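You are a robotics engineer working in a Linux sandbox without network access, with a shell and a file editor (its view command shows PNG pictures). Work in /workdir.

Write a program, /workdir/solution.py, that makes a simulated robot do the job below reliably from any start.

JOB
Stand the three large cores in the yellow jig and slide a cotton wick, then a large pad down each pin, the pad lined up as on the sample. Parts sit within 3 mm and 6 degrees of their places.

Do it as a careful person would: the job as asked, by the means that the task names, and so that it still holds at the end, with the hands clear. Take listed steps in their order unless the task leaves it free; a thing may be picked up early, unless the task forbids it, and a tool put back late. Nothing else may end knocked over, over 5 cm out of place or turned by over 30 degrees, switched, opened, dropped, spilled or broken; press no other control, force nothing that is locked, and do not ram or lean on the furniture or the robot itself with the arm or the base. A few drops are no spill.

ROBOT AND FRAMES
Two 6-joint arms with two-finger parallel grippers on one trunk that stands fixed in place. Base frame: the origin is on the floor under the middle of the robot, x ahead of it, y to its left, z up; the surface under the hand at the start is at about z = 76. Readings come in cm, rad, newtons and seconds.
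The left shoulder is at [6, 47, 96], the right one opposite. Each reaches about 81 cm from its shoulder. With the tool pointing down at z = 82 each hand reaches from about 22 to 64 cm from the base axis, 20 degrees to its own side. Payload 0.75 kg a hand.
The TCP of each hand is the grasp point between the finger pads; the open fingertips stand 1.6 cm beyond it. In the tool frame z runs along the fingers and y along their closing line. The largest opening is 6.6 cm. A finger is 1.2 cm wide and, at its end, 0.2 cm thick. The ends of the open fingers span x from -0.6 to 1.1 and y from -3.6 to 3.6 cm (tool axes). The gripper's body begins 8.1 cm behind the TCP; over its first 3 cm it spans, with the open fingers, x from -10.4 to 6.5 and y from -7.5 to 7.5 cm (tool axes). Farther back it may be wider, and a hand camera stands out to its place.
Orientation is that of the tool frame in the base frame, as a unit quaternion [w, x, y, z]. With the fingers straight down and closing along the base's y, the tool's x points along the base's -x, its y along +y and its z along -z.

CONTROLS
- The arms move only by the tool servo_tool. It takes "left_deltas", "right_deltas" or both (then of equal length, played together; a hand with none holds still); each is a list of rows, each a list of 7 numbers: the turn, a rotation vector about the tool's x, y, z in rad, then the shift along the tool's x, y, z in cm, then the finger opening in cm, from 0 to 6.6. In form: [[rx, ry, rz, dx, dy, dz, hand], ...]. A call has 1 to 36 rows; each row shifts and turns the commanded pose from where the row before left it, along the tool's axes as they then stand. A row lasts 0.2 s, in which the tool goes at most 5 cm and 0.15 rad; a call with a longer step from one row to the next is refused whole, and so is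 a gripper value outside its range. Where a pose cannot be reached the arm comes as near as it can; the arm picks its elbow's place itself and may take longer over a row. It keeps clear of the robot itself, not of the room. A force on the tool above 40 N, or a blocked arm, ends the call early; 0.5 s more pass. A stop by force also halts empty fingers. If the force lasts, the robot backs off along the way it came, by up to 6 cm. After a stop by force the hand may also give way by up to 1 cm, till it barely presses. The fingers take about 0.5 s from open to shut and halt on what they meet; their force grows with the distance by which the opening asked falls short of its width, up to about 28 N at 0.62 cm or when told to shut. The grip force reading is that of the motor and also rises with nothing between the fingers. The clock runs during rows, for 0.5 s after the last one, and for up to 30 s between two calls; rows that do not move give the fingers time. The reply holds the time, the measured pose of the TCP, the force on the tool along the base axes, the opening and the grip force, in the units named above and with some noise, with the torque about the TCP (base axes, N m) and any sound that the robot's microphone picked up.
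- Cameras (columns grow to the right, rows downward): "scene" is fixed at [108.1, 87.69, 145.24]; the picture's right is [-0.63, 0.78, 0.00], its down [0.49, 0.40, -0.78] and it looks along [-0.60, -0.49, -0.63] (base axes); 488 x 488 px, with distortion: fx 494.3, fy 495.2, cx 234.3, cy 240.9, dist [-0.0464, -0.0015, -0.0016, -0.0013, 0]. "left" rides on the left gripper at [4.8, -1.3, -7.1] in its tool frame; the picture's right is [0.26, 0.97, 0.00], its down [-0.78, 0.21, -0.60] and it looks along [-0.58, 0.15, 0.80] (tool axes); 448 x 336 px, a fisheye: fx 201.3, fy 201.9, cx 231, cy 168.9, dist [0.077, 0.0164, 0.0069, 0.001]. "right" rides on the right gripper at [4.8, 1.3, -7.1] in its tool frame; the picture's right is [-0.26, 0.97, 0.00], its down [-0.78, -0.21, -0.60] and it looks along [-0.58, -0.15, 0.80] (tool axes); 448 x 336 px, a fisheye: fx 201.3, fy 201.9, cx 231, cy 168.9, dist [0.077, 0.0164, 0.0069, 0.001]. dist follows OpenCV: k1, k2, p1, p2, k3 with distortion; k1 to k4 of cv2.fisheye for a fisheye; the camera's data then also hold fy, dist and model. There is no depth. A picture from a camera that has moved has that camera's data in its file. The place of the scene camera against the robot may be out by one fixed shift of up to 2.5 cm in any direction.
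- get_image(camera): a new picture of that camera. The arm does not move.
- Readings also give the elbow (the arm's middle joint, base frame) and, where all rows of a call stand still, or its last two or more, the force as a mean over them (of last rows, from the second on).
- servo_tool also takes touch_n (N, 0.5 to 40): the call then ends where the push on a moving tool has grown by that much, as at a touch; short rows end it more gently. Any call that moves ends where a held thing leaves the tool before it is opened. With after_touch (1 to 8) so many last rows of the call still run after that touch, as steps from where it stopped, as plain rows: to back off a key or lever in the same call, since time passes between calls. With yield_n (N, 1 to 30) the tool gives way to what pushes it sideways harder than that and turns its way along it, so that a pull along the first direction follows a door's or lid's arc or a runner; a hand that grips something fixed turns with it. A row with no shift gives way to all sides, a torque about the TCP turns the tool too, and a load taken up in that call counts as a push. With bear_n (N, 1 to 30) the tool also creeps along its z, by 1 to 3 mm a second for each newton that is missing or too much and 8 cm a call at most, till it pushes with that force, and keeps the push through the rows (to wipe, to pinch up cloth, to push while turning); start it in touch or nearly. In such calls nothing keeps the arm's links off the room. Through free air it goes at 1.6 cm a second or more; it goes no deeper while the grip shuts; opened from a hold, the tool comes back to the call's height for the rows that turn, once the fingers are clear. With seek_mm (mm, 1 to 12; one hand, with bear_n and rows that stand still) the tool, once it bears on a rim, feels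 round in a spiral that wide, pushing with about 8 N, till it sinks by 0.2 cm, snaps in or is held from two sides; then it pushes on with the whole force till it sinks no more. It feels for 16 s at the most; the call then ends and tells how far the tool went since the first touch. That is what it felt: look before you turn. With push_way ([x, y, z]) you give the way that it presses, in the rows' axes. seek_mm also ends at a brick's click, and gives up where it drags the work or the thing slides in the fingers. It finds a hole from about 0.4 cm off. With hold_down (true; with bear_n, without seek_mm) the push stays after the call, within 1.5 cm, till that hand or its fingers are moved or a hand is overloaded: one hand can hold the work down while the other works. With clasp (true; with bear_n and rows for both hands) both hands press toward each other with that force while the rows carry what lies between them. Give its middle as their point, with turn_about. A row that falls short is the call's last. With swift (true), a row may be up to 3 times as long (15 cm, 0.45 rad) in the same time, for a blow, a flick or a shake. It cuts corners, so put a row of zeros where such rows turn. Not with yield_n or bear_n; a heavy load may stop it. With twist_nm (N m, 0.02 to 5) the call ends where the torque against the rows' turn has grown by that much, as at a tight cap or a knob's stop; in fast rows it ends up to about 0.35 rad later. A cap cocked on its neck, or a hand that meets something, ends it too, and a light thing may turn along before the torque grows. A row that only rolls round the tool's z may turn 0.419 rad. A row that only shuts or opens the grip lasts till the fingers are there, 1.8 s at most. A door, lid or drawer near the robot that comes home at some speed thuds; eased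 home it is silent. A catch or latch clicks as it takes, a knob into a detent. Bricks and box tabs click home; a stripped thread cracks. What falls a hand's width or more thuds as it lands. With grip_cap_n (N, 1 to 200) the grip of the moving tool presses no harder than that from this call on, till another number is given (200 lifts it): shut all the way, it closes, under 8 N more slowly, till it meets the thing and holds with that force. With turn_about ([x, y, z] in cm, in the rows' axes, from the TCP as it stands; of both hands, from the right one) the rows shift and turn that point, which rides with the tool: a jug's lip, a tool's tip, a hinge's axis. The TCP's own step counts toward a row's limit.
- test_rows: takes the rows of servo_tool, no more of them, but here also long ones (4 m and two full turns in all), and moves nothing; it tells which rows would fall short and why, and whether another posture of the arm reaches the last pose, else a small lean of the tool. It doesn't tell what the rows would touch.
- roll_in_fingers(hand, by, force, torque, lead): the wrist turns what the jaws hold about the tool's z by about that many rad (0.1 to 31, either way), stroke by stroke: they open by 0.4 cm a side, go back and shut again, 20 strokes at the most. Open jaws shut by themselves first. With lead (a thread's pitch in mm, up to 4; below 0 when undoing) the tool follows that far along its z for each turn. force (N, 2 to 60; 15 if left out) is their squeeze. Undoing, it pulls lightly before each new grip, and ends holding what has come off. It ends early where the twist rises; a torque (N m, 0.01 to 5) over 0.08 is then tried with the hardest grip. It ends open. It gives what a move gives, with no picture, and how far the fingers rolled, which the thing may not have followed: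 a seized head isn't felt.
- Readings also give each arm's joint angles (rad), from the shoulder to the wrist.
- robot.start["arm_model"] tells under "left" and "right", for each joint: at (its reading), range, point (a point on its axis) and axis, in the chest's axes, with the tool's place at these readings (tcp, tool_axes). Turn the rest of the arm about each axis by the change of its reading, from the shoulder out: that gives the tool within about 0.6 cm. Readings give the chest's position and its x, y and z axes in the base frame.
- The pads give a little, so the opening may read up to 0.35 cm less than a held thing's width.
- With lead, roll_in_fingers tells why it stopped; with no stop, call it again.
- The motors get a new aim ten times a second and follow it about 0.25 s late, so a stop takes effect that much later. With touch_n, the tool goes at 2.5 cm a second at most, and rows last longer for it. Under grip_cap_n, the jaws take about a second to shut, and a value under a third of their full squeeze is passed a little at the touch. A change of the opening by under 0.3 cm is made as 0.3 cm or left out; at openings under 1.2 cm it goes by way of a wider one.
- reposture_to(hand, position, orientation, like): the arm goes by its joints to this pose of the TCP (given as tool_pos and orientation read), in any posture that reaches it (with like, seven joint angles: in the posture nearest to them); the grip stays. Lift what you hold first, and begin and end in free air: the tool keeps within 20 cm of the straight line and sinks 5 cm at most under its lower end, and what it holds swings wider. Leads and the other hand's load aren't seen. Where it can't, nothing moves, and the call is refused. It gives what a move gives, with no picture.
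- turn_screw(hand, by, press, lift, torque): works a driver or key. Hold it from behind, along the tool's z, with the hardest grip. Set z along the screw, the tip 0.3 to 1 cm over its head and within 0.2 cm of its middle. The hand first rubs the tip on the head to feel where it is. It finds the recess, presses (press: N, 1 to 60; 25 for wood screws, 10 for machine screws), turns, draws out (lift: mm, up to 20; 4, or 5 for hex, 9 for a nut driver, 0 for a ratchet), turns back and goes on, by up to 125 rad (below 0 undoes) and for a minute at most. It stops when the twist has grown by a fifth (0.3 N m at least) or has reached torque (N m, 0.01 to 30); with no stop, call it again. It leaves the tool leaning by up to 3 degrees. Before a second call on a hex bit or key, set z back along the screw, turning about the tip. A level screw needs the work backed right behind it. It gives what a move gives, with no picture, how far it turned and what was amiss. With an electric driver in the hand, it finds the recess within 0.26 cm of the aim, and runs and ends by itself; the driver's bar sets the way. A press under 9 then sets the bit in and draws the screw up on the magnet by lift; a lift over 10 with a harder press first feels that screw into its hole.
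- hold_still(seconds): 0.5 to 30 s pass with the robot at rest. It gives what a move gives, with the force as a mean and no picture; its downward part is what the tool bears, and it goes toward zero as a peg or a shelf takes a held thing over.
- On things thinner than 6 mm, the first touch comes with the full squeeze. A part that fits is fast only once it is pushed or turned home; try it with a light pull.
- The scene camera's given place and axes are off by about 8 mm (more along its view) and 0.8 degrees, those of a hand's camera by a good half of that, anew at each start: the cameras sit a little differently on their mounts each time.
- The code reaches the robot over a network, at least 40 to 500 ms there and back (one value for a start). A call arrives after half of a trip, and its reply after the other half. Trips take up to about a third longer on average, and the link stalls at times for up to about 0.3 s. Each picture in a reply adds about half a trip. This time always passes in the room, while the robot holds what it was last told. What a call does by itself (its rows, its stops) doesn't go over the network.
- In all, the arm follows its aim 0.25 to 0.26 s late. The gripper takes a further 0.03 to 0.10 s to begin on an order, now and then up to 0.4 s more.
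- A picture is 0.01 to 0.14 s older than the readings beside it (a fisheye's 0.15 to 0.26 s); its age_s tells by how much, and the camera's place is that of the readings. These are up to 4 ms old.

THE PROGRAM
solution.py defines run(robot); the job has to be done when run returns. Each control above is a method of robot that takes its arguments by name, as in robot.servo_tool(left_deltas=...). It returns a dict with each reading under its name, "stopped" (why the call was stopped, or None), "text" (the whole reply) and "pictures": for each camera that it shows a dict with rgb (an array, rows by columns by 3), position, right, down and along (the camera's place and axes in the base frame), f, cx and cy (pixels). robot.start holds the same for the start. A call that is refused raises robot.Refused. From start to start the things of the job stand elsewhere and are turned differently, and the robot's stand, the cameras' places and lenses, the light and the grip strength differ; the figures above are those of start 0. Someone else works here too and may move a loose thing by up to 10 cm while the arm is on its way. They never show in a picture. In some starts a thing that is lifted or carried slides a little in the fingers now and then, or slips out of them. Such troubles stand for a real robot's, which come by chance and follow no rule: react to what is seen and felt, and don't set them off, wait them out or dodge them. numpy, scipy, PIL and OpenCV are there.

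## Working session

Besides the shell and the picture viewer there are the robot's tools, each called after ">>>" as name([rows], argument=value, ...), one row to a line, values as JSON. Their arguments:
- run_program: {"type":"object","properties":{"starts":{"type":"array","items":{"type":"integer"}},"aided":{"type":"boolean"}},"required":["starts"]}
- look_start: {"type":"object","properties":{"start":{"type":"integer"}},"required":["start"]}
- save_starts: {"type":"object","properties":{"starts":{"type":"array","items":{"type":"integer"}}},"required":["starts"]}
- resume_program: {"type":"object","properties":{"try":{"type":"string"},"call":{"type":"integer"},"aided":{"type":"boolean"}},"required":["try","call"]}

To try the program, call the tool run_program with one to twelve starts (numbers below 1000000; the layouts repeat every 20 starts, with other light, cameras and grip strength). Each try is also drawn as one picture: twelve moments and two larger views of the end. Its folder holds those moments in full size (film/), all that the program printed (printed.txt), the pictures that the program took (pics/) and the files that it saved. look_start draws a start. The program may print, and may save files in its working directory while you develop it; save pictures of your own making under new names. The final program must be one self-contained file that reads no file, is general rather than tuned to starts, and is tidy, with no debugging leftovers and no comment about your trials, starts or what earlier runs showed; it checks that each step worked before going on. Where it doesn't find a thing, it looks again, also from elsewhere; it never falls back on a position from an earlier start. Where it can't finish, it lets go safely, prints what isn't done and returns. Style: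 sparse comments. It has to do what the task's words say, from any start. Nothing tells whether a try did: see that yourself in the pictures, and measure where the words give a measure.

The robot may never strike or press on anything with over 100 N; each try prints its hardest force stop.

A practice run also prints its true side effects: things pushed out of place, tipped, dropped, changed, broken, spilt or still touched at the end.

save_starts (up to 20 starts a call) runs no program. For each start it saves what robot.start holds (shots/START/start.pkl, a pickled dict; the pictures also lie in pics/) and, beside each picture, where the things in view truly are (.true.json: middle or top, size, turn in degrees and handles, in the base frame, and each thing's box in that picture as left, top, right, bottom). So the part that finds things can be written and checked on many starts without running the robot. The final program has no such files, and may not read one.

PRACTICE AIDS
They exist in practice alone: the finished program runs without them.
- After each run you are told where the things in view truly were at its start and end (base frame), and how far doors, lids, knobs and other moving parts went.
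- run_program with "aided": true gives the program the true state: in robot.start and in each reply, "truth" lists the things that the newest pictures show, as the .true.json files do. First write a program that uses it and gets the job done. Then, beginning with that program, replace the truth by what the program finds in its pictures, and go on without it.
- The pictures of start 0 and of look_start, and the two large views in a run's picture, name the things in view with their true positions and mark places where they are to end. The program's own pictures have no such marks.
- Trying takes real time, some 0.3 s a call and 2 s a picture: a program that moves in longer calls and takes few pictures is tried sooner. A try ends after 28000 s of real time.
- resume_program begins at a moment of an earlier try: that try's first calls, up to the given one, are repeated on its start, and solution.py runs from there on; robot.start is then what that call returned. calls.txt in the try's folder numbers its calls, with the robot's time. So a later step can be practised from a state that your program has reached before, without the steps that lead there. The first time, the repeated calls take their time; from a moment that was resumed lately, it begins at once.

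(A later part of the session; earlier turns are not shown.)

```bash
cd /workdir; cat src/c_hand.py
```

```text
# ---------------------------------------------------------------- hands

WIDE = 6.6
SHOULDER = np.eye(6)[1]
MOUNTS = {-1: step((4.8, -1.27, -7.1, -0.5435, -0.419, 1.2635)),
          1: step((4.8, 1.27, -7.1, -0.448, -0.583, 1.76))}
# Joint offsets, then where the base stands, then how the fingers sit on the wrist.
ARM_PRIOR = spread([0.035] * 6, [3] * 3, 0.012, 0.012, 0.07, [0.1] * 3, [0.006] * 3)
VIEW_NOISE = spread([0.04] * 3, [0.0018] * 3)
FIXTURES = [box((0, 0, -50.15), (200, 200, 50)), box((0, 0, 1.5), (1.9, 9.8, 1.5)),
            box((0, 0, 0), (2.2, 11.4, 0.6)), box(RACK, (1.3, 6.4, 0.8)), box(RACK, (0.2, 3.8, 2.4)),
            box(SAMPLE, (1.7, 2.4, 10.2)), box(SAMPLE, (1.7, 4.4, 0.6))]
CLUTTER = [box((18, 25.5, 0), (11.5, 10, 2.2)), box((25, 60, 0), (20, 21, 5)),
           box((36, 0, 0), (18, 40, 9))]


class Drive:
    """Learns how far the aim has to lead each joint: its sag, its friction, and the aim's own error."""

    PIVOT = pose((35, 0, 95))
    JITTER = spread([0.05] * 3, [0.002] * 3)

    def __init__(self, side, q):
        self.side, self.aim = side, forward(side, q)
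        self.band = np.array([0, -14, -4, 0, -2, 0, 1.6, 13, 6, 3, 3, 3.6]) / 1000
        self.covariance = spread([0.25] * 3, [0.005] * 3, np.array([0.5, 4, 2, 2, 2, 1, 0.5, 3, 2, 1, 1, 1]) / 1000)

    def lose_aim(self, q):
        self.aim = forward(self.side, q + self.terms(q, 0) @ self.band)
        self.covariance[:6], self.covariance[:, :6] = 0, 0
        self.covariance[:6, :6] = spread([0.6] * 3, [0.012] * 3)

    def terms(self, q, way):
        reach = UPPER * np.sin(q[1] + BEND) + FORE * np.sin(q[1] + q[2]) + 6 * np.sin(q[1] + q[2] + q[4])
        load = np.diag([1, np.clip(reach / 38 - 0.38, 0.4, 1.3), 1, 1, 1, 1])
        return np.hstack([load, load * way])

    def aim_for(self, q, way):
        return forward(self.side, q + self.terms(q, way) @ self.band)

    def learn(self, wanted, got, way, distance):
        def shifted(x):
            return self.PIVOT @ step(x) @ inv(self.PIVOT) @ self.aim

        J = linearise(lambda x: backward(self.side, shifted(x)), np.zeros(6))[1]
        own = linearise(lambda x: backward(self.side, self.aim @ step(x)), np.zeros(6))[1]
        moved = way != 0
        H = np.hstack([-J, self.terms(wanted, way)])[moved]
        noise = (own @ self.JITTER @ own.T + spread([0.0012] * 6))[moved][:, moved]
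        P = self.covariance + (0.02 + min(distance, 1)) * spread(
            [0.02] * 3, [0.0005] * 3, np.array([0.4, 3, 2, 2, 2, 1, 0.2, 1.5, 1, 0.5, 0.5, 0.5]) / 1000)
        gain = P @ H.T @ inv(H @ P @ H.T + noise)
        change = gain @ np.clip(wanted - got, -0.03, 0.03)[moved]
        self.aim, self.band, self.covariance = shifted(change[:6]), self.band + change[6:], P - gain @ H @ P


class Hand:
    """One arm with its gripper and camera: calibration, and moves that allow for joint friction."""

    def __init__(self, robot, name):
        self.robot, self.name, self.side = robot, name, 1 if name == "right" else -1
        self.mount, self.base = MOUNTS[self.side], pose((-48, 0, -76))
        self.x, self.covariance, self.sightings = np.zeros(18), ARM_PRIOR, []
        self.opening = WIDE
        self.read(robot.start)
        self.drive = Drive(self.side, self.q)

    def read(self, reply):
        """Takes in a reply; the tool's position refines the coarse joint readings."""
        name = self.name
        coarse = np.delete(np.array(reply[name + "_joint angles"], float), 2)
        miss, J = linearise(lambda q: forward(self.side, q)[:, :3, 3] - reply[name + "_tool_pos"], coarse)
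        self.q = coarse - J.T @ np.linalg.solve(J @ J.T + 100 * np.eye(3), miss)
        self.width = reply[name + "_gripper_width"]
        self.force = np.array(reply[name + "_force"], float)

    def tool_at(self, q, x=None):
        x = self.x if x is None else x
        return step(x[..., 6:12]) @ self.base @ forward(self.side, q + x[..., :6]) @ step(x[..., 12:])

    @property
    def tool(self):
        return self.tool_at(self.q)

    def joints(self, T):
        x = self.x
        return backward(self.side, inv(step(x[6:12]) @ self.base) @ T @ inv(step(x[12:]))) - x[:6]

    def platform(self):
        return box((0, 0, 80), (18, 60, 12), step(self.x[6:12]) @ self.base)

    def send(self, aims, **limits):
        """Runs the aim through these poses, a row each; False if the robot stopped early."""
        rows, drive = [], self.drive
        for aim in aims:
            d = unstep(inv(drive.aim) @ aim)
            parts = int(max(norm(d[:3]) / 4.8, norm(d[3:]) / 0.145)) + 1
            path = between(drive.aim, aim, np.linspace(0, 1, parts + 1))
            rows += [[*np.roll(row, 3).round(7).tolist(), self.opening]
                     for row in unstep(inv(path[:-1]) @ path[1:])]
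            drive.aim = aim
        for first in range(0, len(rows), 36):
            reply = self.robot.servo_tool(**{self.name + "_deltas": rows[first:first + 36]}, **limits)
            self.read(reply)
            if reply["stopped"]:
                drive.lose_aim(self.q)
                return False
        return True

    def follow(self, path, learn=True):
        """Leads the joints through a list of postures, then slackens them so that they stay."""
        aims, way, before, start = [], np.zeros(6), self.q, self.q
        for q in path:
            moves = np.abs(q - before) > (3e-4, 3e-4, 5e-4, 1e-3, 1e-3, 2e-3)
            way, before = np.where(moves, np.sign(q - before), way), np.where(moves, q, before)
            aims.append(self.drive.aim_for(q, way))
        if not self.send(aims + [aims[-1]] * 2 + [self.drive.aim_for(path[-1], 0)]):
            raise Trouble(f"the {self.name} arm was stopped on its way")
        if learn:
            self.drive.learn(path[-1], self.q, way, np.abs(path[-1] - start).max())

    def sweep(self, *postures):
        """Goes through postures in joint space, easing in and out."""
        knots = np.array([self.q, *postures])
        dense = np.vstack([np.linspace(a, b, 20, endpoint=False) for a, b in zip(knots, knots[1:])]
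                          + [knots[-1]])
        T = forward(self.side, dense)
        d = unstep(inv(T[:-1]) @ T[1:])
        time = np.r_[0, np.cumsum(np.max([norm(d[:, :3], axis=1) / 3.6, norm(d[:, 3:], axis=1) / 0.12,
                                          np.abs(np.diff(dense, axis=0)).max(1) / 0.13], 0) + 1e-6)]
        count = int(time[-1]) + 4
        speed = np.minimum(1, np.minimum(np.arange(count) + 1, count - np.arange(count) - 0.5) / 3)
        at = np.cumsum(speed) / speed.sum() * time[-1]
        self.follow(np.column_stack([np.interp(at, time, joint) for joint in dense.T]))

    def glide(self, T, pace=0.6, learn=True):
        """Goes straight to a pose, at about this many cm a row."""
        d = unstep(inv(self.tool) @ T)
        count = int(max(norm(d[:3]) / pace, norm(d[3:]) / 0.06)) + 1
        path = self.joints(between(self.tool, T, np.arange(1, count + 1) / count))
        if leeway(path).min() < -0.1 or np.abs(np.diff(np.vstack([self.q, path]), axis=0)).max() > 0.4:
            raise Trouble(f"the {self.name} arm cannot go straight there")
        self.follow(path, learn)

    def sinking(self):
        """The shoulder's turn, and the tool's shift, for each cm that the shoulder alone lowers it."""
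        shift = linearise(lambda q: self.tool_at(q)[:, :3, 3], self.q)[1][:, 1]
        return SHOULDER / -shift[2], shift / -shift[2]

    def dip(self, T, lead):
        """Goes a short way down, for the first cm by the shoulder alone, which strays least."""
        start = self.q + np.outer(np.arange(1, 4) / 3 * lead, self.sinking()[0])
        rest = self.joints(between(self.tool_at(start[-1]), T, np.arange(1, 4) / 3))
        self.follow(np.vstack([start, start[-1:], rest]), learn=False)

    def settle(self, T, within=0.1, point=np.eye(4), tries=6):
        """Brings a point of the tool to where T puts it, with as few joints as will do."""
        goal, weight = T @ point, np.array([1, 1, 0.4, 3, 3, 3])

        def misses(q):
            here = self.tool_at(q) @ point
            return weight * np.hstack([here[:, :3, 3] - goal[:3, 3], unstep(inv(goal) @ here)[:, 3:]])

        for _ in range(tries):
            r, J = linearise(misses, self.q)
            log('  settle', r.round(2))  #D
            if not within < norm(r) < 2:
                return norm(r) <= within
            options = []
            for used in itertools.product((0, 1), repeat=6):
                A = J * used
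                d = -np.linalg.solve(A.T @ A + 4 * np.eye(6), A.T @ r)
                options.append((norm(r + A @ d) ** 2 + 4 * d @ d + 0.0007 * sum(used), list(d)))
            d = np.array(min(options)[1])
            count = int(np.abs(d).max() / 0.012) + 1
            self.follow(self.q + d * np.arange(1, count + 1)[:, None] / count)
        return norm(misses(self.q[None])) < within

    def grip(self, opening, **limits):
        self.opening = opening
        self.send([self.drive.aim] * 3, **limits)

    def picture(self):
        picture = self.robot.get_image(camera=self.name)["pictures"][self.name]
        view = View(picture, self.tool @ self.mount)
        view.q, view.width, view.whole = self.q, self.width, view.free
        self.mask_fingers(view)
        return view

    def mask_fingers(self, view):
        view.T, view.free = self.tool_at(view.q) @ self.mount, view.whole
        for s in (-1, 1):
            view.hide(apply(self.tool_at(view.q), finger_hull(s, view.width)))

    def find_fingers(self, views):
        """Works out how the camera sits from where it sees the fingers at several openings."""
        pairs = [(view.at(MOUNTS[self.side]), finger_outline(view.width)) for view in views]
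        for (view, _), original in zip(pairs, views):
            view.free = original.whole
        fit = search(pairs, np.eye(4), spread([0.4] * 3, [0.008] * 3))
        self.mount = inv(fit.T) @ MOUNTS[self.side]
        return fit

    def calibrate(self, view, rough=False):
        """Improves the arm's model from where the jig and the rack show in a picture."""
        view.T = self.tool_at(view.q) @ self.mount
        J = linearise(lambda x: unstep(view.T @ inv(self.tool_at(view.q, x) @ self.mount)), self.x)[1]
        doubt = J @ self.covariance @ J.T + VIEW_NOISE
        pairs = [(view, station_outline)]
        fit = search(pairs, np.eye(4), doubt) if rough else Fit(pairs, np.eye(4), doubt, (3, 2, 2))
        if fit.count < 50 or fit.support < 0.55:
            return None
        rows = np.linalg.qr(fit.rows, mode="r")[:6]
        rows = inv(np.linalg.cholesky(0.5 * np.eye(6) + rows[:, :6] @ VIEW_NOISE @ rows[:, :6].T)) @ rows
        self.sightings.append((view.q, inv(fit.T) @ view.T, rows))
        q, seen, rows = (np.array(column) for column in zip(*self.sightings))

        def misses(x):
            d = unstep(seen @ inv(self.tool_at(q, x[:, None]) @ self.mount))
            return (np.einsum("nij,knj->kni", rows[..., :6], d) + rows[..., 6]).reshape(len(x), -1)

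        for _ in range(4):
            r, J = linearise(misses, self.x)
            w = np.repeat(1 / (1 + (r.reshape(-1, 6) ** 2).sum(1) / 40), 6)
            self.covariance = inv(J.T @ (J * w[:, None]) + inv(ARM_PRIOR))
            self.x = self.x - self.covariance @ (J.T @ (w * r) + inv(ARM_PRIOR) @ self.x)
        view.T = self.tool_at(view.q) @ self.mount
        return fit
```

```bash
cd /workdir; cat src/d_plan.py src/e_bench.py
```

```text
# ---------------------------------------------------------------- parts

FLIP_Z, FLIP_X = turn(Z, np.array([0, np.pi])), turn(X, np.array([0, np.pi]))


def leaning(frame, depth, angles):
    """Tool poses that close along a frame's x and lean from its z, with the camera below or above."""
    tools = frame @ turn(X, -np.array(angles) * DEG) @ pose(R=np.column_stack([Y, X, -Z]))
    return (tools[:, None] @ FLIP_Z @ pose((-0.3, 0, -depth))).reshape(-1, 4, 4)


class Grip:
    """Ways to hold a part across one width, in sets of a given merit."""

    def __init__(self, width, *sets):
        self.width, self.opening = width, width + 1.3
        self.holds = np.vstack([holds for _, holds in sets])
        self.merit = np.hstack([np.full(len(holds), merit) for merit, holds in sets])


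class Kind:
    """A sort of part, with its z along the pin or the bore.

    Only the first grip is for fitting it; the others shift it out of a tight spot. Its origin
    lies `seat` above the table or the core's flange when it is home, and `foot` above its own
    lower end, which has to pass the pocket's mouth or the pin's tip at the height `mouth`.
    """

    def __init__(self, name, outline, blocks, same, grips, rests, force, seat, foot, mouth):
        self.name, self.outline, self.blocks, self.same = name, outline, blocks, same.reshape(-1, 4, 4)
        self.grips, self.rests, self.force = grips, np.array(rests), force
        self.seat, self.foot, self.stroke = seat, foot, mouth + foot - seat
        self.spheres = np.vstack([grid(*(np.linspace(c - h, c + h, int(h * 1.5) + 2)
                                         for c, h in zip(*block)), [0]) for block in blocks])


CORE = Kind("core", core_outline, same=FLIP_Z, force=25, seat=5.25, foot=4.7, mouth=2.95,
            blocks=[((0, 0, -2.3), (1.95, 0.9, 2.3)), ((0, 0, -0.2), (2.2, 1.2, 0.2)),
                    ((0, 0, 2.3), (0.2, 0.2, 2.3))],
            grips=[Grip(4.4, (1, leaning(pose(-0.2 * Z), 0.9, range(30, 141, 5)))),
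                   Grip(3.8, (0.7, leaning(pose(-3.2 * Z), 1.0, range(50, 141, 10))))],
            rests=[pose(1.25 * Z) @ turn(X, 85 * DEG) @ flip for flip in FLIP_Z])
WICK = Kind("wick", wick_outline, force=10, seat=1.8, foot=1.2, mouth=PIN_TIP,
            same=turn(Z, np.arange(0, 360, 20) * DEG)[:, None] @ FLIP_X,
            blocks=[((0, 0, 0), (0.4, 0.4, 1.2))],
            grips=[Grip(0.8, (1, leaning(pose(0.4 * Z), 1.1, (25, 32))[::2]),
                        (0.5, leaning(pose((0, 0.05, 0.2)), 1.45, (55, 62, 70))))],
            rests=[pose(0.4 * Z) @ turn(X, 90 * DEG), pose(1.2 * Z)])
PAD = Kind("pad", pad_outline, force=12, seat=1.65, foot=1.7, mouth=PIN_TIP,
           same=FLIP_Z[:, None] @ FLIP_X, blocks=[((0, 0, 0), (2.2, 1.25, 1.7))],
           grips=[Grip(4.4, (1, leaning(pose(0.1 * Z), 0.9, range(25, 91, 5)))),
                  Grip(3.4, (0.7, leaning(turn(X, 90 * DEG) @ turn(Z, 90 * DEG), 0.9, range(0, 51, 10))))],
           rests=[pose(1.25 * Z) @ turn(X, 90 * DEG), pose(1.7 * Z)])
ORDER = (CORE, WICK, PAD)


class Part:
    def __init__(self, kind, T):
        self.kind, self.T, self.placed = kind, T, False

    def boxes(self, grow=0.0):
        return [box(centre, np.add(half, grow), self.T) for centre, half in self.kind.blocks]


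def on_table(T, shift, swing):
    """The covariance of a part that is free to slide and turn on the table."""
    return free_in(pose(T[:3, 3]), T, shift, shift, 0.1, 0.035, 0.035, swing)


def colour_mask(view, kind):
    """Where a picture has the part's colours: black and amber for a core, white for the others."""
    low, high = view.rgb.min(2), view.rgb.max(2)
    table = np.median(high[view.free & (view.rgb[..., 1] > 1.4 * view.rgb[..., 0] + 8)])
    if kind is CORE:
        return (high < 0.55 * table) | (view.planes[..., YELLOW] > 0.12 * high + 6)
    return (low > 0.75 * high) & (high > 0.8 * table)


def find_parts(kind, views, taken, wanted):
    """Up to so many loose parts of a kind on the table, away from the boxes that are taken."""
    size, cell = (5 if kind is WICK else 11), 0.25
    share, seen = 0, 0
    for view in views:
        mask = colour_mask(view, kind).astype(np.float32)
        flat, free, points = plan_view(view, mask, 1.3 * kind.rests[0][2, 3], (1, 6), (21.5, 39), cell)
        eye = view.T[:3, 3] - points
        weight = free * (eye[..., 2] / norm(eye, axis=-1)) ** 3 / norm(eye, axis=-1) ** 2
        share, seen = share + flat * weight, seen + weight
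    bare = distance(points.reshape(-1, 3), taken).reshape(share.shape) > 0.3
    share = bare * share / (seen + 1e-5)
    blob = cv2.blur(share, (size, size)) - cv2.blur(share, (3 * size, 3 * size))
    found = []
    for _ in range(16):
        at = np.unravel_index(blob.argmax(), blob.shape)
        if blob[at] < 0.15 or sum(merit > 0.85 for merit, _ in found) >= wanted:
            break
        log('   spot', points[at][:2], round(blob[at], 2))  #D
        blob[norm(points - points[at], axis=-1) < 0.28 * size] = 0
        fits, found = found + identify(kind, views, points[at] * (1, 1, 0)), []
        for merit, T in sorted(fits, key=lambda fit: -fit[0]):
            if merit > 0.66 and all(norm(T[:3, 3] - other[:3, 3]) > 0.25 * size for _, other in found):
                found.append((merit, T))
    return found[:wanted]


def best_views(views, spot):
    """The few pictures that show a place best."""
    around = spot * (1, 1, 0) + grid((-2, 0, 2), (-2, 0, 2), [max(spot[2], 1.5)])
    views = [view for view in views if view.free[view.pixel(view.project(around))].mean() > 0.7]
    return sorted(views, key=lambda view: norm(view.T[:3, 3] - spot) ** 2 / view.T[2, 3])[:3]


def identify(kind, views, spot):
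    """Tries a part in each way it can rest near a spot; gives how well each does, and its pose."""
    views = best_views(views, spot)
    if not views:
        return []
    shifts = np.arange(-5, 5.1) * (0.15 if kind is WICK else 0.3)
    shifts = pose(spot + grid(shifts, shifts, [0])[np.roll(np.arange(121), -60)])
    middle = pose((0, 0, 2.4 if kind is CORE else 0))
    results = []
    for rest in kind.rests:
        tried = []
        for yaw in np.arange(0, 360 if kind is CORE else 180, 12) * DEG:
            poses = shifts @ turn(Z, yaw) @ pose((rest @ middle)[:3, 3] * (1, 1, 0)) @ rest
            merit = sum(view.match(kind.outline((inv(poses[0]) @ view.T)[:3, 3])[::2], poses) for view in views)
            tried.append((merit.max() / len(views), poses[merit.argmax()]))
        merit, T = max(tried, key=lambda entry: entry[0])
        if merit > 0.25:
            fit = Fit([(view, kind.outline) for view in views], T, on_table(T, 0.4, 0.15), (4, 3, 3, 2, 2))
            results.append((fit.support, fit.T))
    return results

# ---------------------------------------------------------------- moving about

PARKED = np.array([0.15, -0.3, 1.9, 0, 1.45, 0])
Move = collections.namedtuple("Move", "hand part grip hold goal stopover")


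def weakest(a, b):
    return np.minimum(a, b) + 0.1 * (a + b)


def pick_path(T):
    return np.stack([T, T @ pose(-3 * Z), T @ pose(-7 * Z), pose(3.5 * Z) @ T], -3)


def place_path(T, height):
    return np.stack([T, pose(height / 2 * Z) @ T, pose((height + 1) * Z) @ T, T @ pose(-4 * Z)], -3)


class Bench:
    """The two hands, the parts, and the ways between them."""

    def __init__(self, robot):
        self.hands = [Hand(robot, "left"), Hand(robot, "right")]
        self.parts, self.held, self.in_hand = [], None, None

    def part_boxes(self, *without):
        return [b for part in self.parts if part not in (*without, self.held) for b in part.boxes()]

    def obstacles(self, hand, *without):
        return FIXTURES + CLUTTER + [hand.platform()] + self.part_boxes(*without)

    def body(self, hand):
        spheres = gripper_spheres(hand.side, hand.width if self.held else max(hand.opening, hand.width))
        if self.held is None:
            return spheres
        load = self.held.kind.spheres.copy()
        load[:, :3] = apply(self.in_hand, load[:, :3])
        return np.vstack([spheres, load])

    @staticmethod
    def is_parked(hand):
        return np.abs(hand.q - PARKED).max() < 0.15

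    def travel(self, hand, q):
        """Takes a hand to a posture, raising it on the way as far as is needed."""
        if leeway(q) < -0.1:
            raise Trouble(f"out of the {hand.name} arm's reach")
        for other in self.hands:
            if other is not hand and q is not PARKED and not self.is_parked(other):
                self.travel(other, PARKED)
        spheres, boxes = self.body(hand), self.obstacles(hand)
        ends = gaps(hand.tool_at(np.array([hand.q, q])), spheres, boxes).min(-1)
        lifts = sorted(itertools.product((0, 0.06, 0.14, 0.27, 0.45), repeat=2), key=sum)
        for folded, lift in itertools.product((False, True), lifts):
            knots = [hand.q, *(p - up * SHOULDER for p, up in zip((hand.q, q), lift)), q]
            if folded:
                knots.insert(2, np.r_[(hand.q[0] + q[0]) / 2, -0.1, 1.4, 0, 1.2, (hand.q[5] + q[5]) / 2])
            path = hand.tool_at(np.vstack([np.linspace(a, b, int(np.abs(b - a).max() / 0.04) + 2)
                                           for a, b in zip(knots, knots[1:])]))
            away = norm(path[:, None, :3, 3] - path[[0, -1], :3, 3], axis=-1)
            needed = np.minimum((ends - 0.3 + 0.2 * away).min(1), 2)
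            if all(np.all(gaps(path[k::4], spheres, boxes).min(-1) > needed[k::4]) for k in (2, 0, 1, 3)):
                return hand.sweep(*knots[1:])
        raise Trouble(f"no free way for the {hand.name} arm")

    def viewpoint(self, hand, target, span, steep=(55, 70, 85), headings=range(0, 360, 20), near=None):
        """The handiest posture that shows a point beside the fingers from so far off, or None."""
        heading, slope, roll = grid(headings, steep, range(0, 360, 20)).T * DEG
        tools = (pose(target) @ turn(Z, heading) @ turn(Y, np.pi / 2 + slope) @ turn(Z, roll)
                 @ pose(-span * Z) @ turn(X, -0.38) @ inv(hand.mount))
        q = hand.joints(tools)
        room = leeway(q)
        cost = norm((q - (hand.q if near is None else near)) * (2, 2, 2, 1, 1, 0.6), axis=1)
        order = [i for i in np.argsort(cost - 3 * np.minimum(room, 0.3)) if room[i] > 0.03]
        spheres, boxes = self.body(hand), self.obstacles(hand)
        return next((q[i] for i in order if gaps(tools[i], spheres, boxes).min() > 2.5), None)

    def look(self, hand, target, span, **how):
        q = self.viewpoint(hand, target, span, **how)
        if q is None:
            return None
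        self.travel(hand, q)
        return hand.picture()

    def get_bearings(self, hand):
        """Finds the jig and calibrates a hand; gives the pictures that this took."""
        for x, y in ((0, 0), (-6, -10), (-6, 10), (6, 0)):
            view = self.look(hand, (x, y, 0), 30, steep=(65, 80))
            jig = view and spot_jig(view)
            if jig is not None:
                break
        else:
            raise Trouble("the jig was not found")
        hand.base, views, s = inv(jig) @ hand.base, [view], -hand.side
        tour = [((-5, 0, 0), 22, 50, 0, 3.5, 0), ((0, 0, 0), 19, 45, -60, 5, 0),
                ((-9, 14 * s, 0), 28, 80, -20, WIDE, 0), ((-2, 22 * s, 0), 28, 85, -60, WIDE, -2.6),
                ((-6, 4 * s, 0), 22, 85, 0, WIDE, -2.6)]
        for target, span, slope, heading, hand.opening, roll in tour:
            view = self.look(hand, target, span, steep=(slope - 8, slope), near=np.r_[hand.q[:5], roll],
                             headings=s * heading + np.array([-20, 0, 20]))
            views += [view] if view else []
            if len(views) == 4 and view and hand.find_fingers(views).support < 0.5:
                raise Trouble(f"the {hand.name} camera does not show the fingers")
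        for view in views:
            hand.mask_fingers(view)
            hand.calibrate(view, rough=True)
        for view in views:
            hand.mask_fingers(view)
        return views

    # ------------------------------------------------------------ choosing grips

    def ease(self, hand, paths, opening, boxes=None):
        """How comfortably a hand can go through each of these short paths; -inf where it cannot."""
        q = hand.joints(paths)
        room = leeway(q).min(-1)
        able = (room > 0) & (np.abs(q - q[..., :1, :]).max((-1, -2)) < 1)
        ease = np.where(able, np.minimum(room / 0.35, 1), -np.inf)
        if boxes is not None and able.any():
            spheres = gripper_spheres(hand.side, opening)
            gap = gaps(paths[able], spheres, boxes).min(1)
            tips = spheres[:, 2] > -2
            spare = np.minimum(gap[:, tips].min(1) / 0.3, gap[:, ~tips].min(1) / 1.2)
            ease[able] = np.where(spare > 0, ease[able] * np.minimum(0.2 + spare, 1), -np.inf)
        return ease

    def pick_ease(self, hand, part, tools, grip, exact=True):
        return self.ease(hand, pick_path(tools), grip.opening, self.obstacles(hand, part) if exact else None)

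    def place_ease(self, hand, part, tools, grip, height, exact=True):
        boxes = self.obstacles(hand, part) if exact else None
        return self.ease(hand, place_path(tools, height), grip.opening, boxes)

    def plan(self, parts, goals):
        """The best next move: straight to a goal, or to a stopover on the table for a new grip."""
        kind = parts[0].kind
        grip = kind.grips[0]
        holds = kind.same[:, None] @ grip.holds
        takes = np.array([[self.pick_ease(hand, part, part.T @ holds, grip) for part in parts]
                          for hand in self.hands])[:, :, None]
        puts = np.array([[self.place_ease(hand, parts[0], goal @ holds, grip, kind.stroke).max(0)
                          for goal in goals] for hand in self.hands]) * grip.merit
        direct = weakest(takes, puts[:, None, :, None])
        h, p, g, side, k = np.unravel_index(direct.argmax(), direct.shape)
        best = (direct.max(), Move(self.hands[h], parts[p], grip, holds[side, k], g, None))
        if best[0] < 0.5:
            g = puts.max((0, 2)).argmax()
            for part in sorted(parts, key=lambda part: norm(part.T[:3, 3] - goals[g][:3, 3])):
                ease, move = self.plan_stopover(part, self.ways_to_take(part), puts[:, g])
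                if 0.6 * ease > best[0]:
                    best = (0.6 * ease, move)
                if ease > 0.5:
                    break
        if best[0] < 0:
            raise Trouble(f"no way was found to handle a {kind.name}")
        return best[1]

    def ways_to_take(self, part):
        """For each hand and grip, some of the holds that can be had, and their ease."""
        ways = []
        for hand, grip in itertools.product(self.hands, part.kind.grips):
            holds = part.kind.same[:, None] @ grip.holds
            ease = (self.pick_ease(hand, part, part.T @ holds, grip) * grip.merit).ravel()
            able = np.flatnonzero(ease > 0)
            able = able[::len(able) // 12 + 1]
            if len(able):
                ways.append((hand, grip, holds.reshape(-1, 4, 4)[able], ease[able]))
        return ways

    def free_places(self, part):
        """Poses on the bare table for a part, resting as nearly as may be the way it is now."""
        kind = part.kind
        rests = (kind.rests[:, None] @ kind.same).reshape(-1, 4, 4)
        rest = rests[(rests[:, 2, :3] @ part.T[2, :3]).argmax()]
        x, y, yaw = grid(np.arange(-16, 4, 3), np.arange(-27, 36, 3), np.arange(0, 360, 20) * DEG).T
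        places = pose(np.column_stack([x, y, 0 * x])) @ turn(Z, yaw) @ rest
        spheres = kind.spheres[::3]
        room = gaps(places, spheres, FIXTURES[1:] + CLUTTER + self.part_boxes(part)).min(1)
        edge = (apply(places, spheres[:, :3])[..., :2] - (-19, -31)).min((1, 2))
        return places[(room > 2) & (edge > 0)]

    def plan_stopover(self, part, ways, puts):
        """The best place to lay a part down, so that a hand can take it in a hold that puts allows."""
        if not ways:
            return -np.inf, None
        main, places = part.kind.grips[0], self.free_places(part)
        moves = [(hand, part, grip, hold) for hand, grip, holds, _ in ways for hold in holds]

        def rate(places, exact):
            there = np.hstack([np.minimum(self.place_ease(hand, part, places[:, None] @ holds, grip, 2, exact), ease)
                               for hand, grip, holds, ease in ways])
            again = places[:, None, None] @ part.kind.same[:, None]
            onward = [np.minimum(self.pick_ease(hand, part, again @ main.holds[put > 0], main, exact), put[put > 0])
                      .max((1, 2), initial=-np.inf) for hand, put in zip(self.hands, puts)]
            carry = norm(places[:, :3, 3] - part.T[:3, 3], axis=1)
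            return weakest(there.max(1), np.max(onward, 0)) - 0.003 * carry, there.argmax(1)

        rough = rate(places, False)[0]
        order = [i for i in np.argsort(-rough) if rough[i] > 0]
        best = (-np.inf, None)
        for first in range(0, min(len(order), 300), 10):
            some = places[order[first:first + 10]]
            ease, way = rate(some, True)
            k = ease.argmax()
            if ease[k] > best[0]:
                best = (ease[k], Move(*moves[way[k]], None, some[k]))
            if best[0] > 0.8 * rough[order[first]]:
                break
        return best
```

```bash
cd /workdir; cat src/f_job.py
```

```text
# ---------------------------------------------------------------- the job

SCREENS = [FIXTURES[1], box(SAMPLE + 5 * Z, (1.2, 2.2, 3.5))]
SEATS = [pose((0, y, CORE.seat)) @ turn(Z, 90 * DEG) for y in POCKETS]
PEGS = [pose(RACK + (0, y, 1.8)) for y in (-3.6, 0, 3.6)]
PINCH = pose((0.3, 0, 1))


def misfit(T, goal):
    """How far a part is from its goal: sideways and upward in cm, in tilt and turn in degrees."""
    d = inv(goal) @ T
    swing = np.arctan2(d[1, 0], d[0, 0]) / DEG
    return norm(d[:2, 3]), abs(d[2, 3]), np.arccos(min(abs(d[2, 2]), 1)) / DEG, abs((swing + 90) % 180 - 90)


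def is_home(kind, T, goal):
    return np.all(np.less(misfit(T, goal), (0.3, 0.3, 6, 91 if kind is WICK else 4)))


class Job(Bench):
    def __init__(self, robot):
        super().__init__(robot)
        self.parts, self.stacks = [Part(WICK, peg) for peg in PEGS], [[] for _ in POCKETS]
        self.move, self.gripped, self.glimpses = None, None, []

    # ------------------------------------------------------------ seeing

    def screened(self, view, part=None):
        """A view without what the other parts and the fixtures hide."""
        boxes = self.part_boxes(part) + (SCREENS if part else SCREENS[1:])
        return view.behind(boxes + view.screens)

    def locate(self, part, views, T, covariance, method=search):
        fit = method([(self.screened(view, part), part.kind.outline) for view in views], T, covariance)
        log('  locate', part.kind.name, [v.n for v in views], 'sup %.2f n %d' % (fit.support, fit.count), 'moved', delta(T, fit.T), 'true', against(part.kind, fit.T, views[-1]))  #D
        note(what='fit', kind=part.kind.name, views=[v.n for v in views], Ts=[v.T for v in views], T=fit.T, prior=T, screens=[self.screened(v, part).screens for v in views])  #D
        return fit

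    def missing(self, kind):
        return len(POCKETS) - sum(part.kind is kind for part in self.parts)

    def survey(self, views):
        """Checks the loose parts against these pictures and adds those that are missing."""
        for part in [part for part in self.parts if not part.placed and part.kind is not WICK]:
            near = best_views(views, part.T[:3, 3])
            if near:
                fit = self.locate(part, near, part.T, on_table(part.T, 0.3, 0.1), Fit)
                part.T = fit.T
                if fit.support < 0.6:
                    self.parts.remove(part)
        for peg in PEGS:
            wick, near = Part(WICK, peg), best_views(views, peg[:3, 3])
            if near and self.missing(WICK) and np.all(distance(peg[None, :3, 3], self.part_boxes()) > 0.5):
                if self.locate(wick, near, peg, on_table(peg, 0.1, 0.01), Fit).support > 0.55:
                    self.parts.append(wick)
        screens = [b for part in self.parts if part.placed for b in part.boxes()] + SCREENS
        for kind in (CORE, PAD, WICK):
            if self.missing(kind):
                found = find_parts(kind, [view.behind(screens) for view in views],
                                   FIXTURES[1:] + self.part_boxes(), self.missing(kind))
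                log(kind.name, [(round(m, 2), T[:2, 3].round(1), against(kind, T, views[0])) for m, T in found])  #D
                self.parts += [Part(kind, T) for _, T in found]

    def hunt(self, place):
        """Looks for missing parts round a place, then all over the table, then more closely."""
        for span, spots in ((20, place[:2] + grid((-4, 4), (-5, 5))), (27, grid((-11, 8), (-22, -5, 12, 28))),
                            (16, grid((-15, -5, 7), range(-26, 35, 12)))):
            if not any(self.missing(kind) for kind in ORDER):
                return
            views = []
            for hand in sorted(self.hands, key=Bench.is_parked):
                hand.opening = WIDE
                views += [self.look(hand, (x, y, 0), span, steep=(60, 75, 88))
                          for x, y in spots if (y < 0) == (hand.side > 0)]
            if any(views):
                self.survey([view for view in views if view])

    def track(self, hand):
        """Takes a picture, and follows how the held part sits in the fingers, where it may slide."""
        view, kind = hand.picture(), self.held.kind
        if hand.width < self.move.grip.width / 2:
            raise Trouble(f"the {kind.name} has left the fingers")
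        glimpse = (view.at(hand.mount), kind.outline)
        T, doubt = self.gripped
        fit = Fit([glimpse], self.in_hand, free_in(PINCH, T, [0.04] * 3, [0.02] * 3), (2, 2))
        log('  track', view.n, 'sup %.2f n %d' % (fit.support, fit.count))  #D
        if fit.support < 0.72:
            loose = free_in(PINCH, T, 0.3, 0.04, 0.3, 0.05, 0.12, 0.05)
            slid = search([glimpse], self.in_hand, loose)
            log('    slid', 'sup %.2f n %d' % (slid.support, slid.count), delta(self.in_hand, slid.T))  #D
            if slid.support > max(0.66, fit.support + 0.2):
                T, doubt = self.gripped = self.in_hand, loose
                fit, self.in_hand, self.glimpses = slid, slid.T, []
        if fit.support > 0.5:
            self.glimpses = self.glimpses[-2:] + [glimpse]
            self.in_hand = Fit(self.glimpses, T, doubt, (2, 2), start=self.in_hand).T
        log('    in hand', self.in_hand[:3, 3].round(2), delta(T, self.in_hand), against(self.held.kind, hand.tool @ self.in_hand, view))  #D
        note(what='fit', kind=self.held.kind.name, views=[view.n], Ts=[view.T], T=hand.tool @ self.in_hand, prior=T, screens=[[]])  #D
        return view.behind(Part(kind, hand.tool @ self.in_hand).boxes(0.1))

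    # ------------------------------------------------------------ handling

    def lose(self, part, why):
        self.parts.remove(part)
        raise Trouble(f"a {part.kind.name} {why}")

    def approach(self, hand, part, grip, hold):
        """Brings the open fingers round a part, looking at it on the way."""
        start, views = part.T, []
        doubt = on_table(start, *((0.25, 0.1) if part.kind is WICK else (0.5, 0.12)))
        hand.opening = grip.opening
        self.travel(hand, hand.joints(start @ hold @ pose(-7 * Z)))
        for back in (3, 0):
            views.append(hand.picture())
            fit = self.locate(part, views, start, doubt)
            if fit.support < 0.55:
                self.lose(part, "is not where it was")
            part.T = fit.T
            if misfit(part.T, start)[0] > 0.6 and self.pick_ease(hand, part, (part.T @ hold)[None], grip) < 0:
                raise Trouble(f"a {part.kind.name} has to be taken another way")
            hand.glide(part.T @ hold @ pose(-back * Z), 0.6 + 0.2 * back)
        hand.settle(part.T @ hold, 0.12)
        fit = self.locate(part, views + [hand.picture()], part.T, doubt / 4, Fit)
        part.T = fit.T

    def clasp(self, hand, part, grip):
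        T = inv(hand.tool) @ part.T
        hand.grip(0, grip_cap_n=part.kind.force)
        log('  grip', hand.width, hand.reply[hand.name + '_finger_force'], hand.force)  #D
        if abs(hand.width - grip.width + 0.1) > 0.4:
            self.lose(part, "was missed by the fingers")
        self.held, self.in_hand, self.glimpses = part, pose(-T[1, 3] * Y) @ T, []
        self.gripped = self.in_hand, free_in(PINCH, self.in_hand, 0.05, 0.03, 0.05, 0.015, 0.025, 0.015)

    def tool_for(self, T, height=0.0):
        return T @ pose(height * T[2, :3]) @ inv(self.in_hand)

    def release(self, hand, expected, covariance):
        """Lets go, draws back, and looks how the part has come to rest."""
        part, self.held = self.held, None
        part.T = expected
        hand.grip(self.move.grip.opening)
        hand.glide(hand.tool @ pose(-4 * Z), 0.8)
        fit = self.locate(part, [hand.picture()], expected, covariance)
        if fit.support < 0.55:
            self.lose(part, "is not where it was put")
        part.T = fit.T

    def lay_down(self, hand, place):
        self.travel(hand, hand.joints(self.tool_for(place, 2.5)))
        self.track(hand)
        hand.glide(self.tool_for(place, 0.7))
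        hand.glide(self.tool_for(place, -0.1), 0.3, learn=False)
        self.release(hand, place, on_table(place, 0.4, 0.12))

    def facing(self, hand, goal):
        """Of the like ways for the held part to sit at a goal, the one that suits the arm best."""
        kind = self.held.kind
        ease = self.place_ease(hand, self.held, goal @ kind.same @ inv(self.in_hand), self.move.grip, kind.stroke)
        if ease.max() < 0:
            raise Trouble(f"the {kind.name} cannot be fitted as it is held")
        return kind.same[ease.argmax()]

    def sight(self, hand, goal, core):
        """Looks at a pocket or a pin from both sides, and gives the goal as this hand sees it."""
        kind, views = self.held.kind, []
        for side in (-1, 1):
            over = self.tool_for(goal, kind.stroke + 1.2)
            tools = pose(np.outer(side * np.arange(4 if kind is PAD else 3, -1, -1), over[:3, 1])) @ over
            ease = self.ease(hand, tools[:, None], hand.width, self.obstacles(hand))
            self.travel(hand, hand.joints(tools[np.argmax(ease > 0.15)]))
            views.append(self.track(hand))
        if core is None:
            fit = Fit([(self.screened(view), station_outline) for view in views], np.eye(4),
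                      free_in(goal, np.eye(4), [0.15] * 3, [0.006] * 3), (4, 3, 2, 2))
            log('  station', 'sup %.2f n %d' % (fit.support, fit.count), delta(goal, fit.T @ goal))  #D
            return fit.T @ goal
        fit = self.locate(core, views, core.T, spread([0.15] * 3, [0.015] * 3))
        if fit.support < 0.5:
            return goal
        goal, core.T = fit.T @ inv(core.T) @ goal, fit.T
        return goal

    def height_over(self, hand, goal):
        return (hand.tool @ self.in_hand - goal)[2, 3]

    def enter(self, hand, goal, core):
        """Gets the held part into its pocket or over its pin; gives the goal as last seen."""
        kind, gap, nominal = self.held.kind, 0.4, goal
        foot = pose(-kind.foot * np.sign(goal[2, 2]) * Z)
        for shift in (0, 0, 0.12, -0.12, 0.2, -0.2):
            goal = self.sight(hand, goal if core else nominal, core)
            # The line of sight is the least certain direction, so later tries feel along it.
            aim = pose(shift * unit((goal - hand.tool @ hand.mount)[:3, 3] * (1, 1, 0))) @ goal
            hand.glide(self.tool_for(goal, kind.stroke + gap + 0.3), 0.7)
            for _ in range(2):
                before = self.in_hand
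                over = pose(-gap * hand.sinking()[1]) @ self.tool_for(aim, kind.stroke)
                hand.settle(over, 0.07 if kind is WICK else 0.1, self.in_hand @ foot, tries=8)
                self.track(hand)
                if norm((before @ foot - self.in_hand @ foot)[:3, 3]) < 0.08:
                    break
            log('  over', delta(goal @ foot, hand.tool @ self.in_hand @ foot) - np.r_[kind.stroke * Z, 0, 0, 0])  #D
            hand.dip(self.tool_for(aim, kind.stroke - 1.1), gap + 0.2)
            log('  dipped', delta(goal @ foot, hand.tool @ self.in_hand @ foot) - np.r_[kind.stroke * Z, 0, 0, 0], hand.force)  #D
            if self.height_over(hand, goal) < kind.stroke - 0.55:
                return goal
            hand.glide(pose(1.5 * Z) @ hand.tool, 0.5, learn=False)
        raise Trouble(f"the {kind.name} does not go in")

    def slide_home(self, hand, goal):
        """Lowers the held part to its seat in stages, easing it where it catches."""
        heights, nudges = [h for h in (2.4, 1.2, -0.15) if h < self.height_over(hand, goal) - 0.4 or h < 0], []
        while heights:
            hand.glide(self.tool_for(goal, heights[0]), 0.35, learn=False)
            log('  down', heights[0], delta(goal, hand.tool @ self.in_hand), hand.force)  #D
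            if self.height_over(hand, goal) < heights[0] + 0.55:
                heights.pop(0)
            elif len(nudges) < 4:
                nudges.append(0.15 * (X, -X, Y, -Y)[len(nudges)])
                hand.glide(pose(nudges[-1]) @ self.tool_for(goal, heights[0] + 0.3), 0.3, learn=False)
            else:
                return

    def fit_part(self, hand, goal, core):
        part, kind, grip = self.held, self.held.kind, self.move.grip
        goal = self.enter(hand, goal @ self.facing(hand, goal), core)
        for retry in (True, True, False):
            hold = inv(self.in_hand)
            self.slide_home(hand, goal)
            self.release(hand, goal, spread(0.12, 0.12, 0.25, 0.03, 0.03, 0.08))
            log('  misfit', np.round(misfit(part.T, goal), 2))  #D
            if is_home(kind, part.T, goal):
                return
            if not retry or misfit(part.T, goal)[0] > 0.6:
                raise Trouble(f"a {kind.name} does not sit right")
            self.approach(hand, part, grip, hold)
            self.clasp(hand, part, grip)

    def move_one(self, kind):
        """Fits one more part of a kind, or lays one down where it can be taken better."""
        stacks = [(stack, seat) for stack, seat in zip(self.stacks, SEATS) if len(stack) == ORDER.index(kind)]
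        goals = [stack[0].T @ pose(kind.seat * Z) if stack else seat for stack, seat in stacks]
        parts = [part for part in self.parts if part.kind is kind and not part.placed]
        hand, part, grip, hold, index, stopover = self.move = self.plan(parts, goals)
        log('MOVE', kind.name, hand.name, part.T[:2, 3].round(1), grip.width, describe(hold), goals[index][1, 3].round(1) if stopover is None else stopover[:2, 3].round(0))  #D
        self.approach(hand, part, grip, hold)
        self.clasp(hand, part, grip)
        hand.glide(pose(3.5 * Z) @ hand.tool, 0.5)
        self.track(hand)
        if stopover is not None:
            return self.lay_down(hand, stopover)
        stack = stacks[index][0]
        self.fit_part(hand, goals[index], stack[0] if stack else None)
        stack.append(part)
        part.placed = True

    def recover(self):
        """Frees the hand after a step has gone wrong, and looks for what has got lost."""
        hand, part = self.move.hand, self.held
        if part is not None and hand.width > self.move.grip.width / 2:
            hand.glide(pose((part.kind.stroke + 0.5) * Z) @ hand.tool)
            places = self.free_places(part)
            ease = self.place_ease(hand, part, places @ inv(self.in_hand), self.move.grip, 2)
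            self.lay_down(hand, places[(ease - 0.01 * norm(places[:, :3, 3] - hand.tool[:3, 3], axis=1)).argmax()])
        else:
            if part is not None:
                self.parts.remove(part)
            self.held = None
            hand.grip(self.move.grip.opening)
            hand.glide(hand.tool @ pose(-3 * Z))
        self.hunt(hand.tool[:3, 3])

    def begin(self):
        self.survey([view for hand in self.hands for view in self.get_bearings(hand)])

    def work(self):
        self.begin()
        self.hunt(RACK)
        for stage, kind in enumerate(ORDER):
            while any(len(stack) == stage for stack in self.stacks):
                checkpoint(self)  #D
                try:
                    self.move_one(kind)
                except Trouble as trouble:
                    log('TROUBLE', trouble)  #D
                    self.recover()
        for hand in self.hands:
            self.travel(hand, PARKED)


def run(robot):
    Job(robot).work()
```

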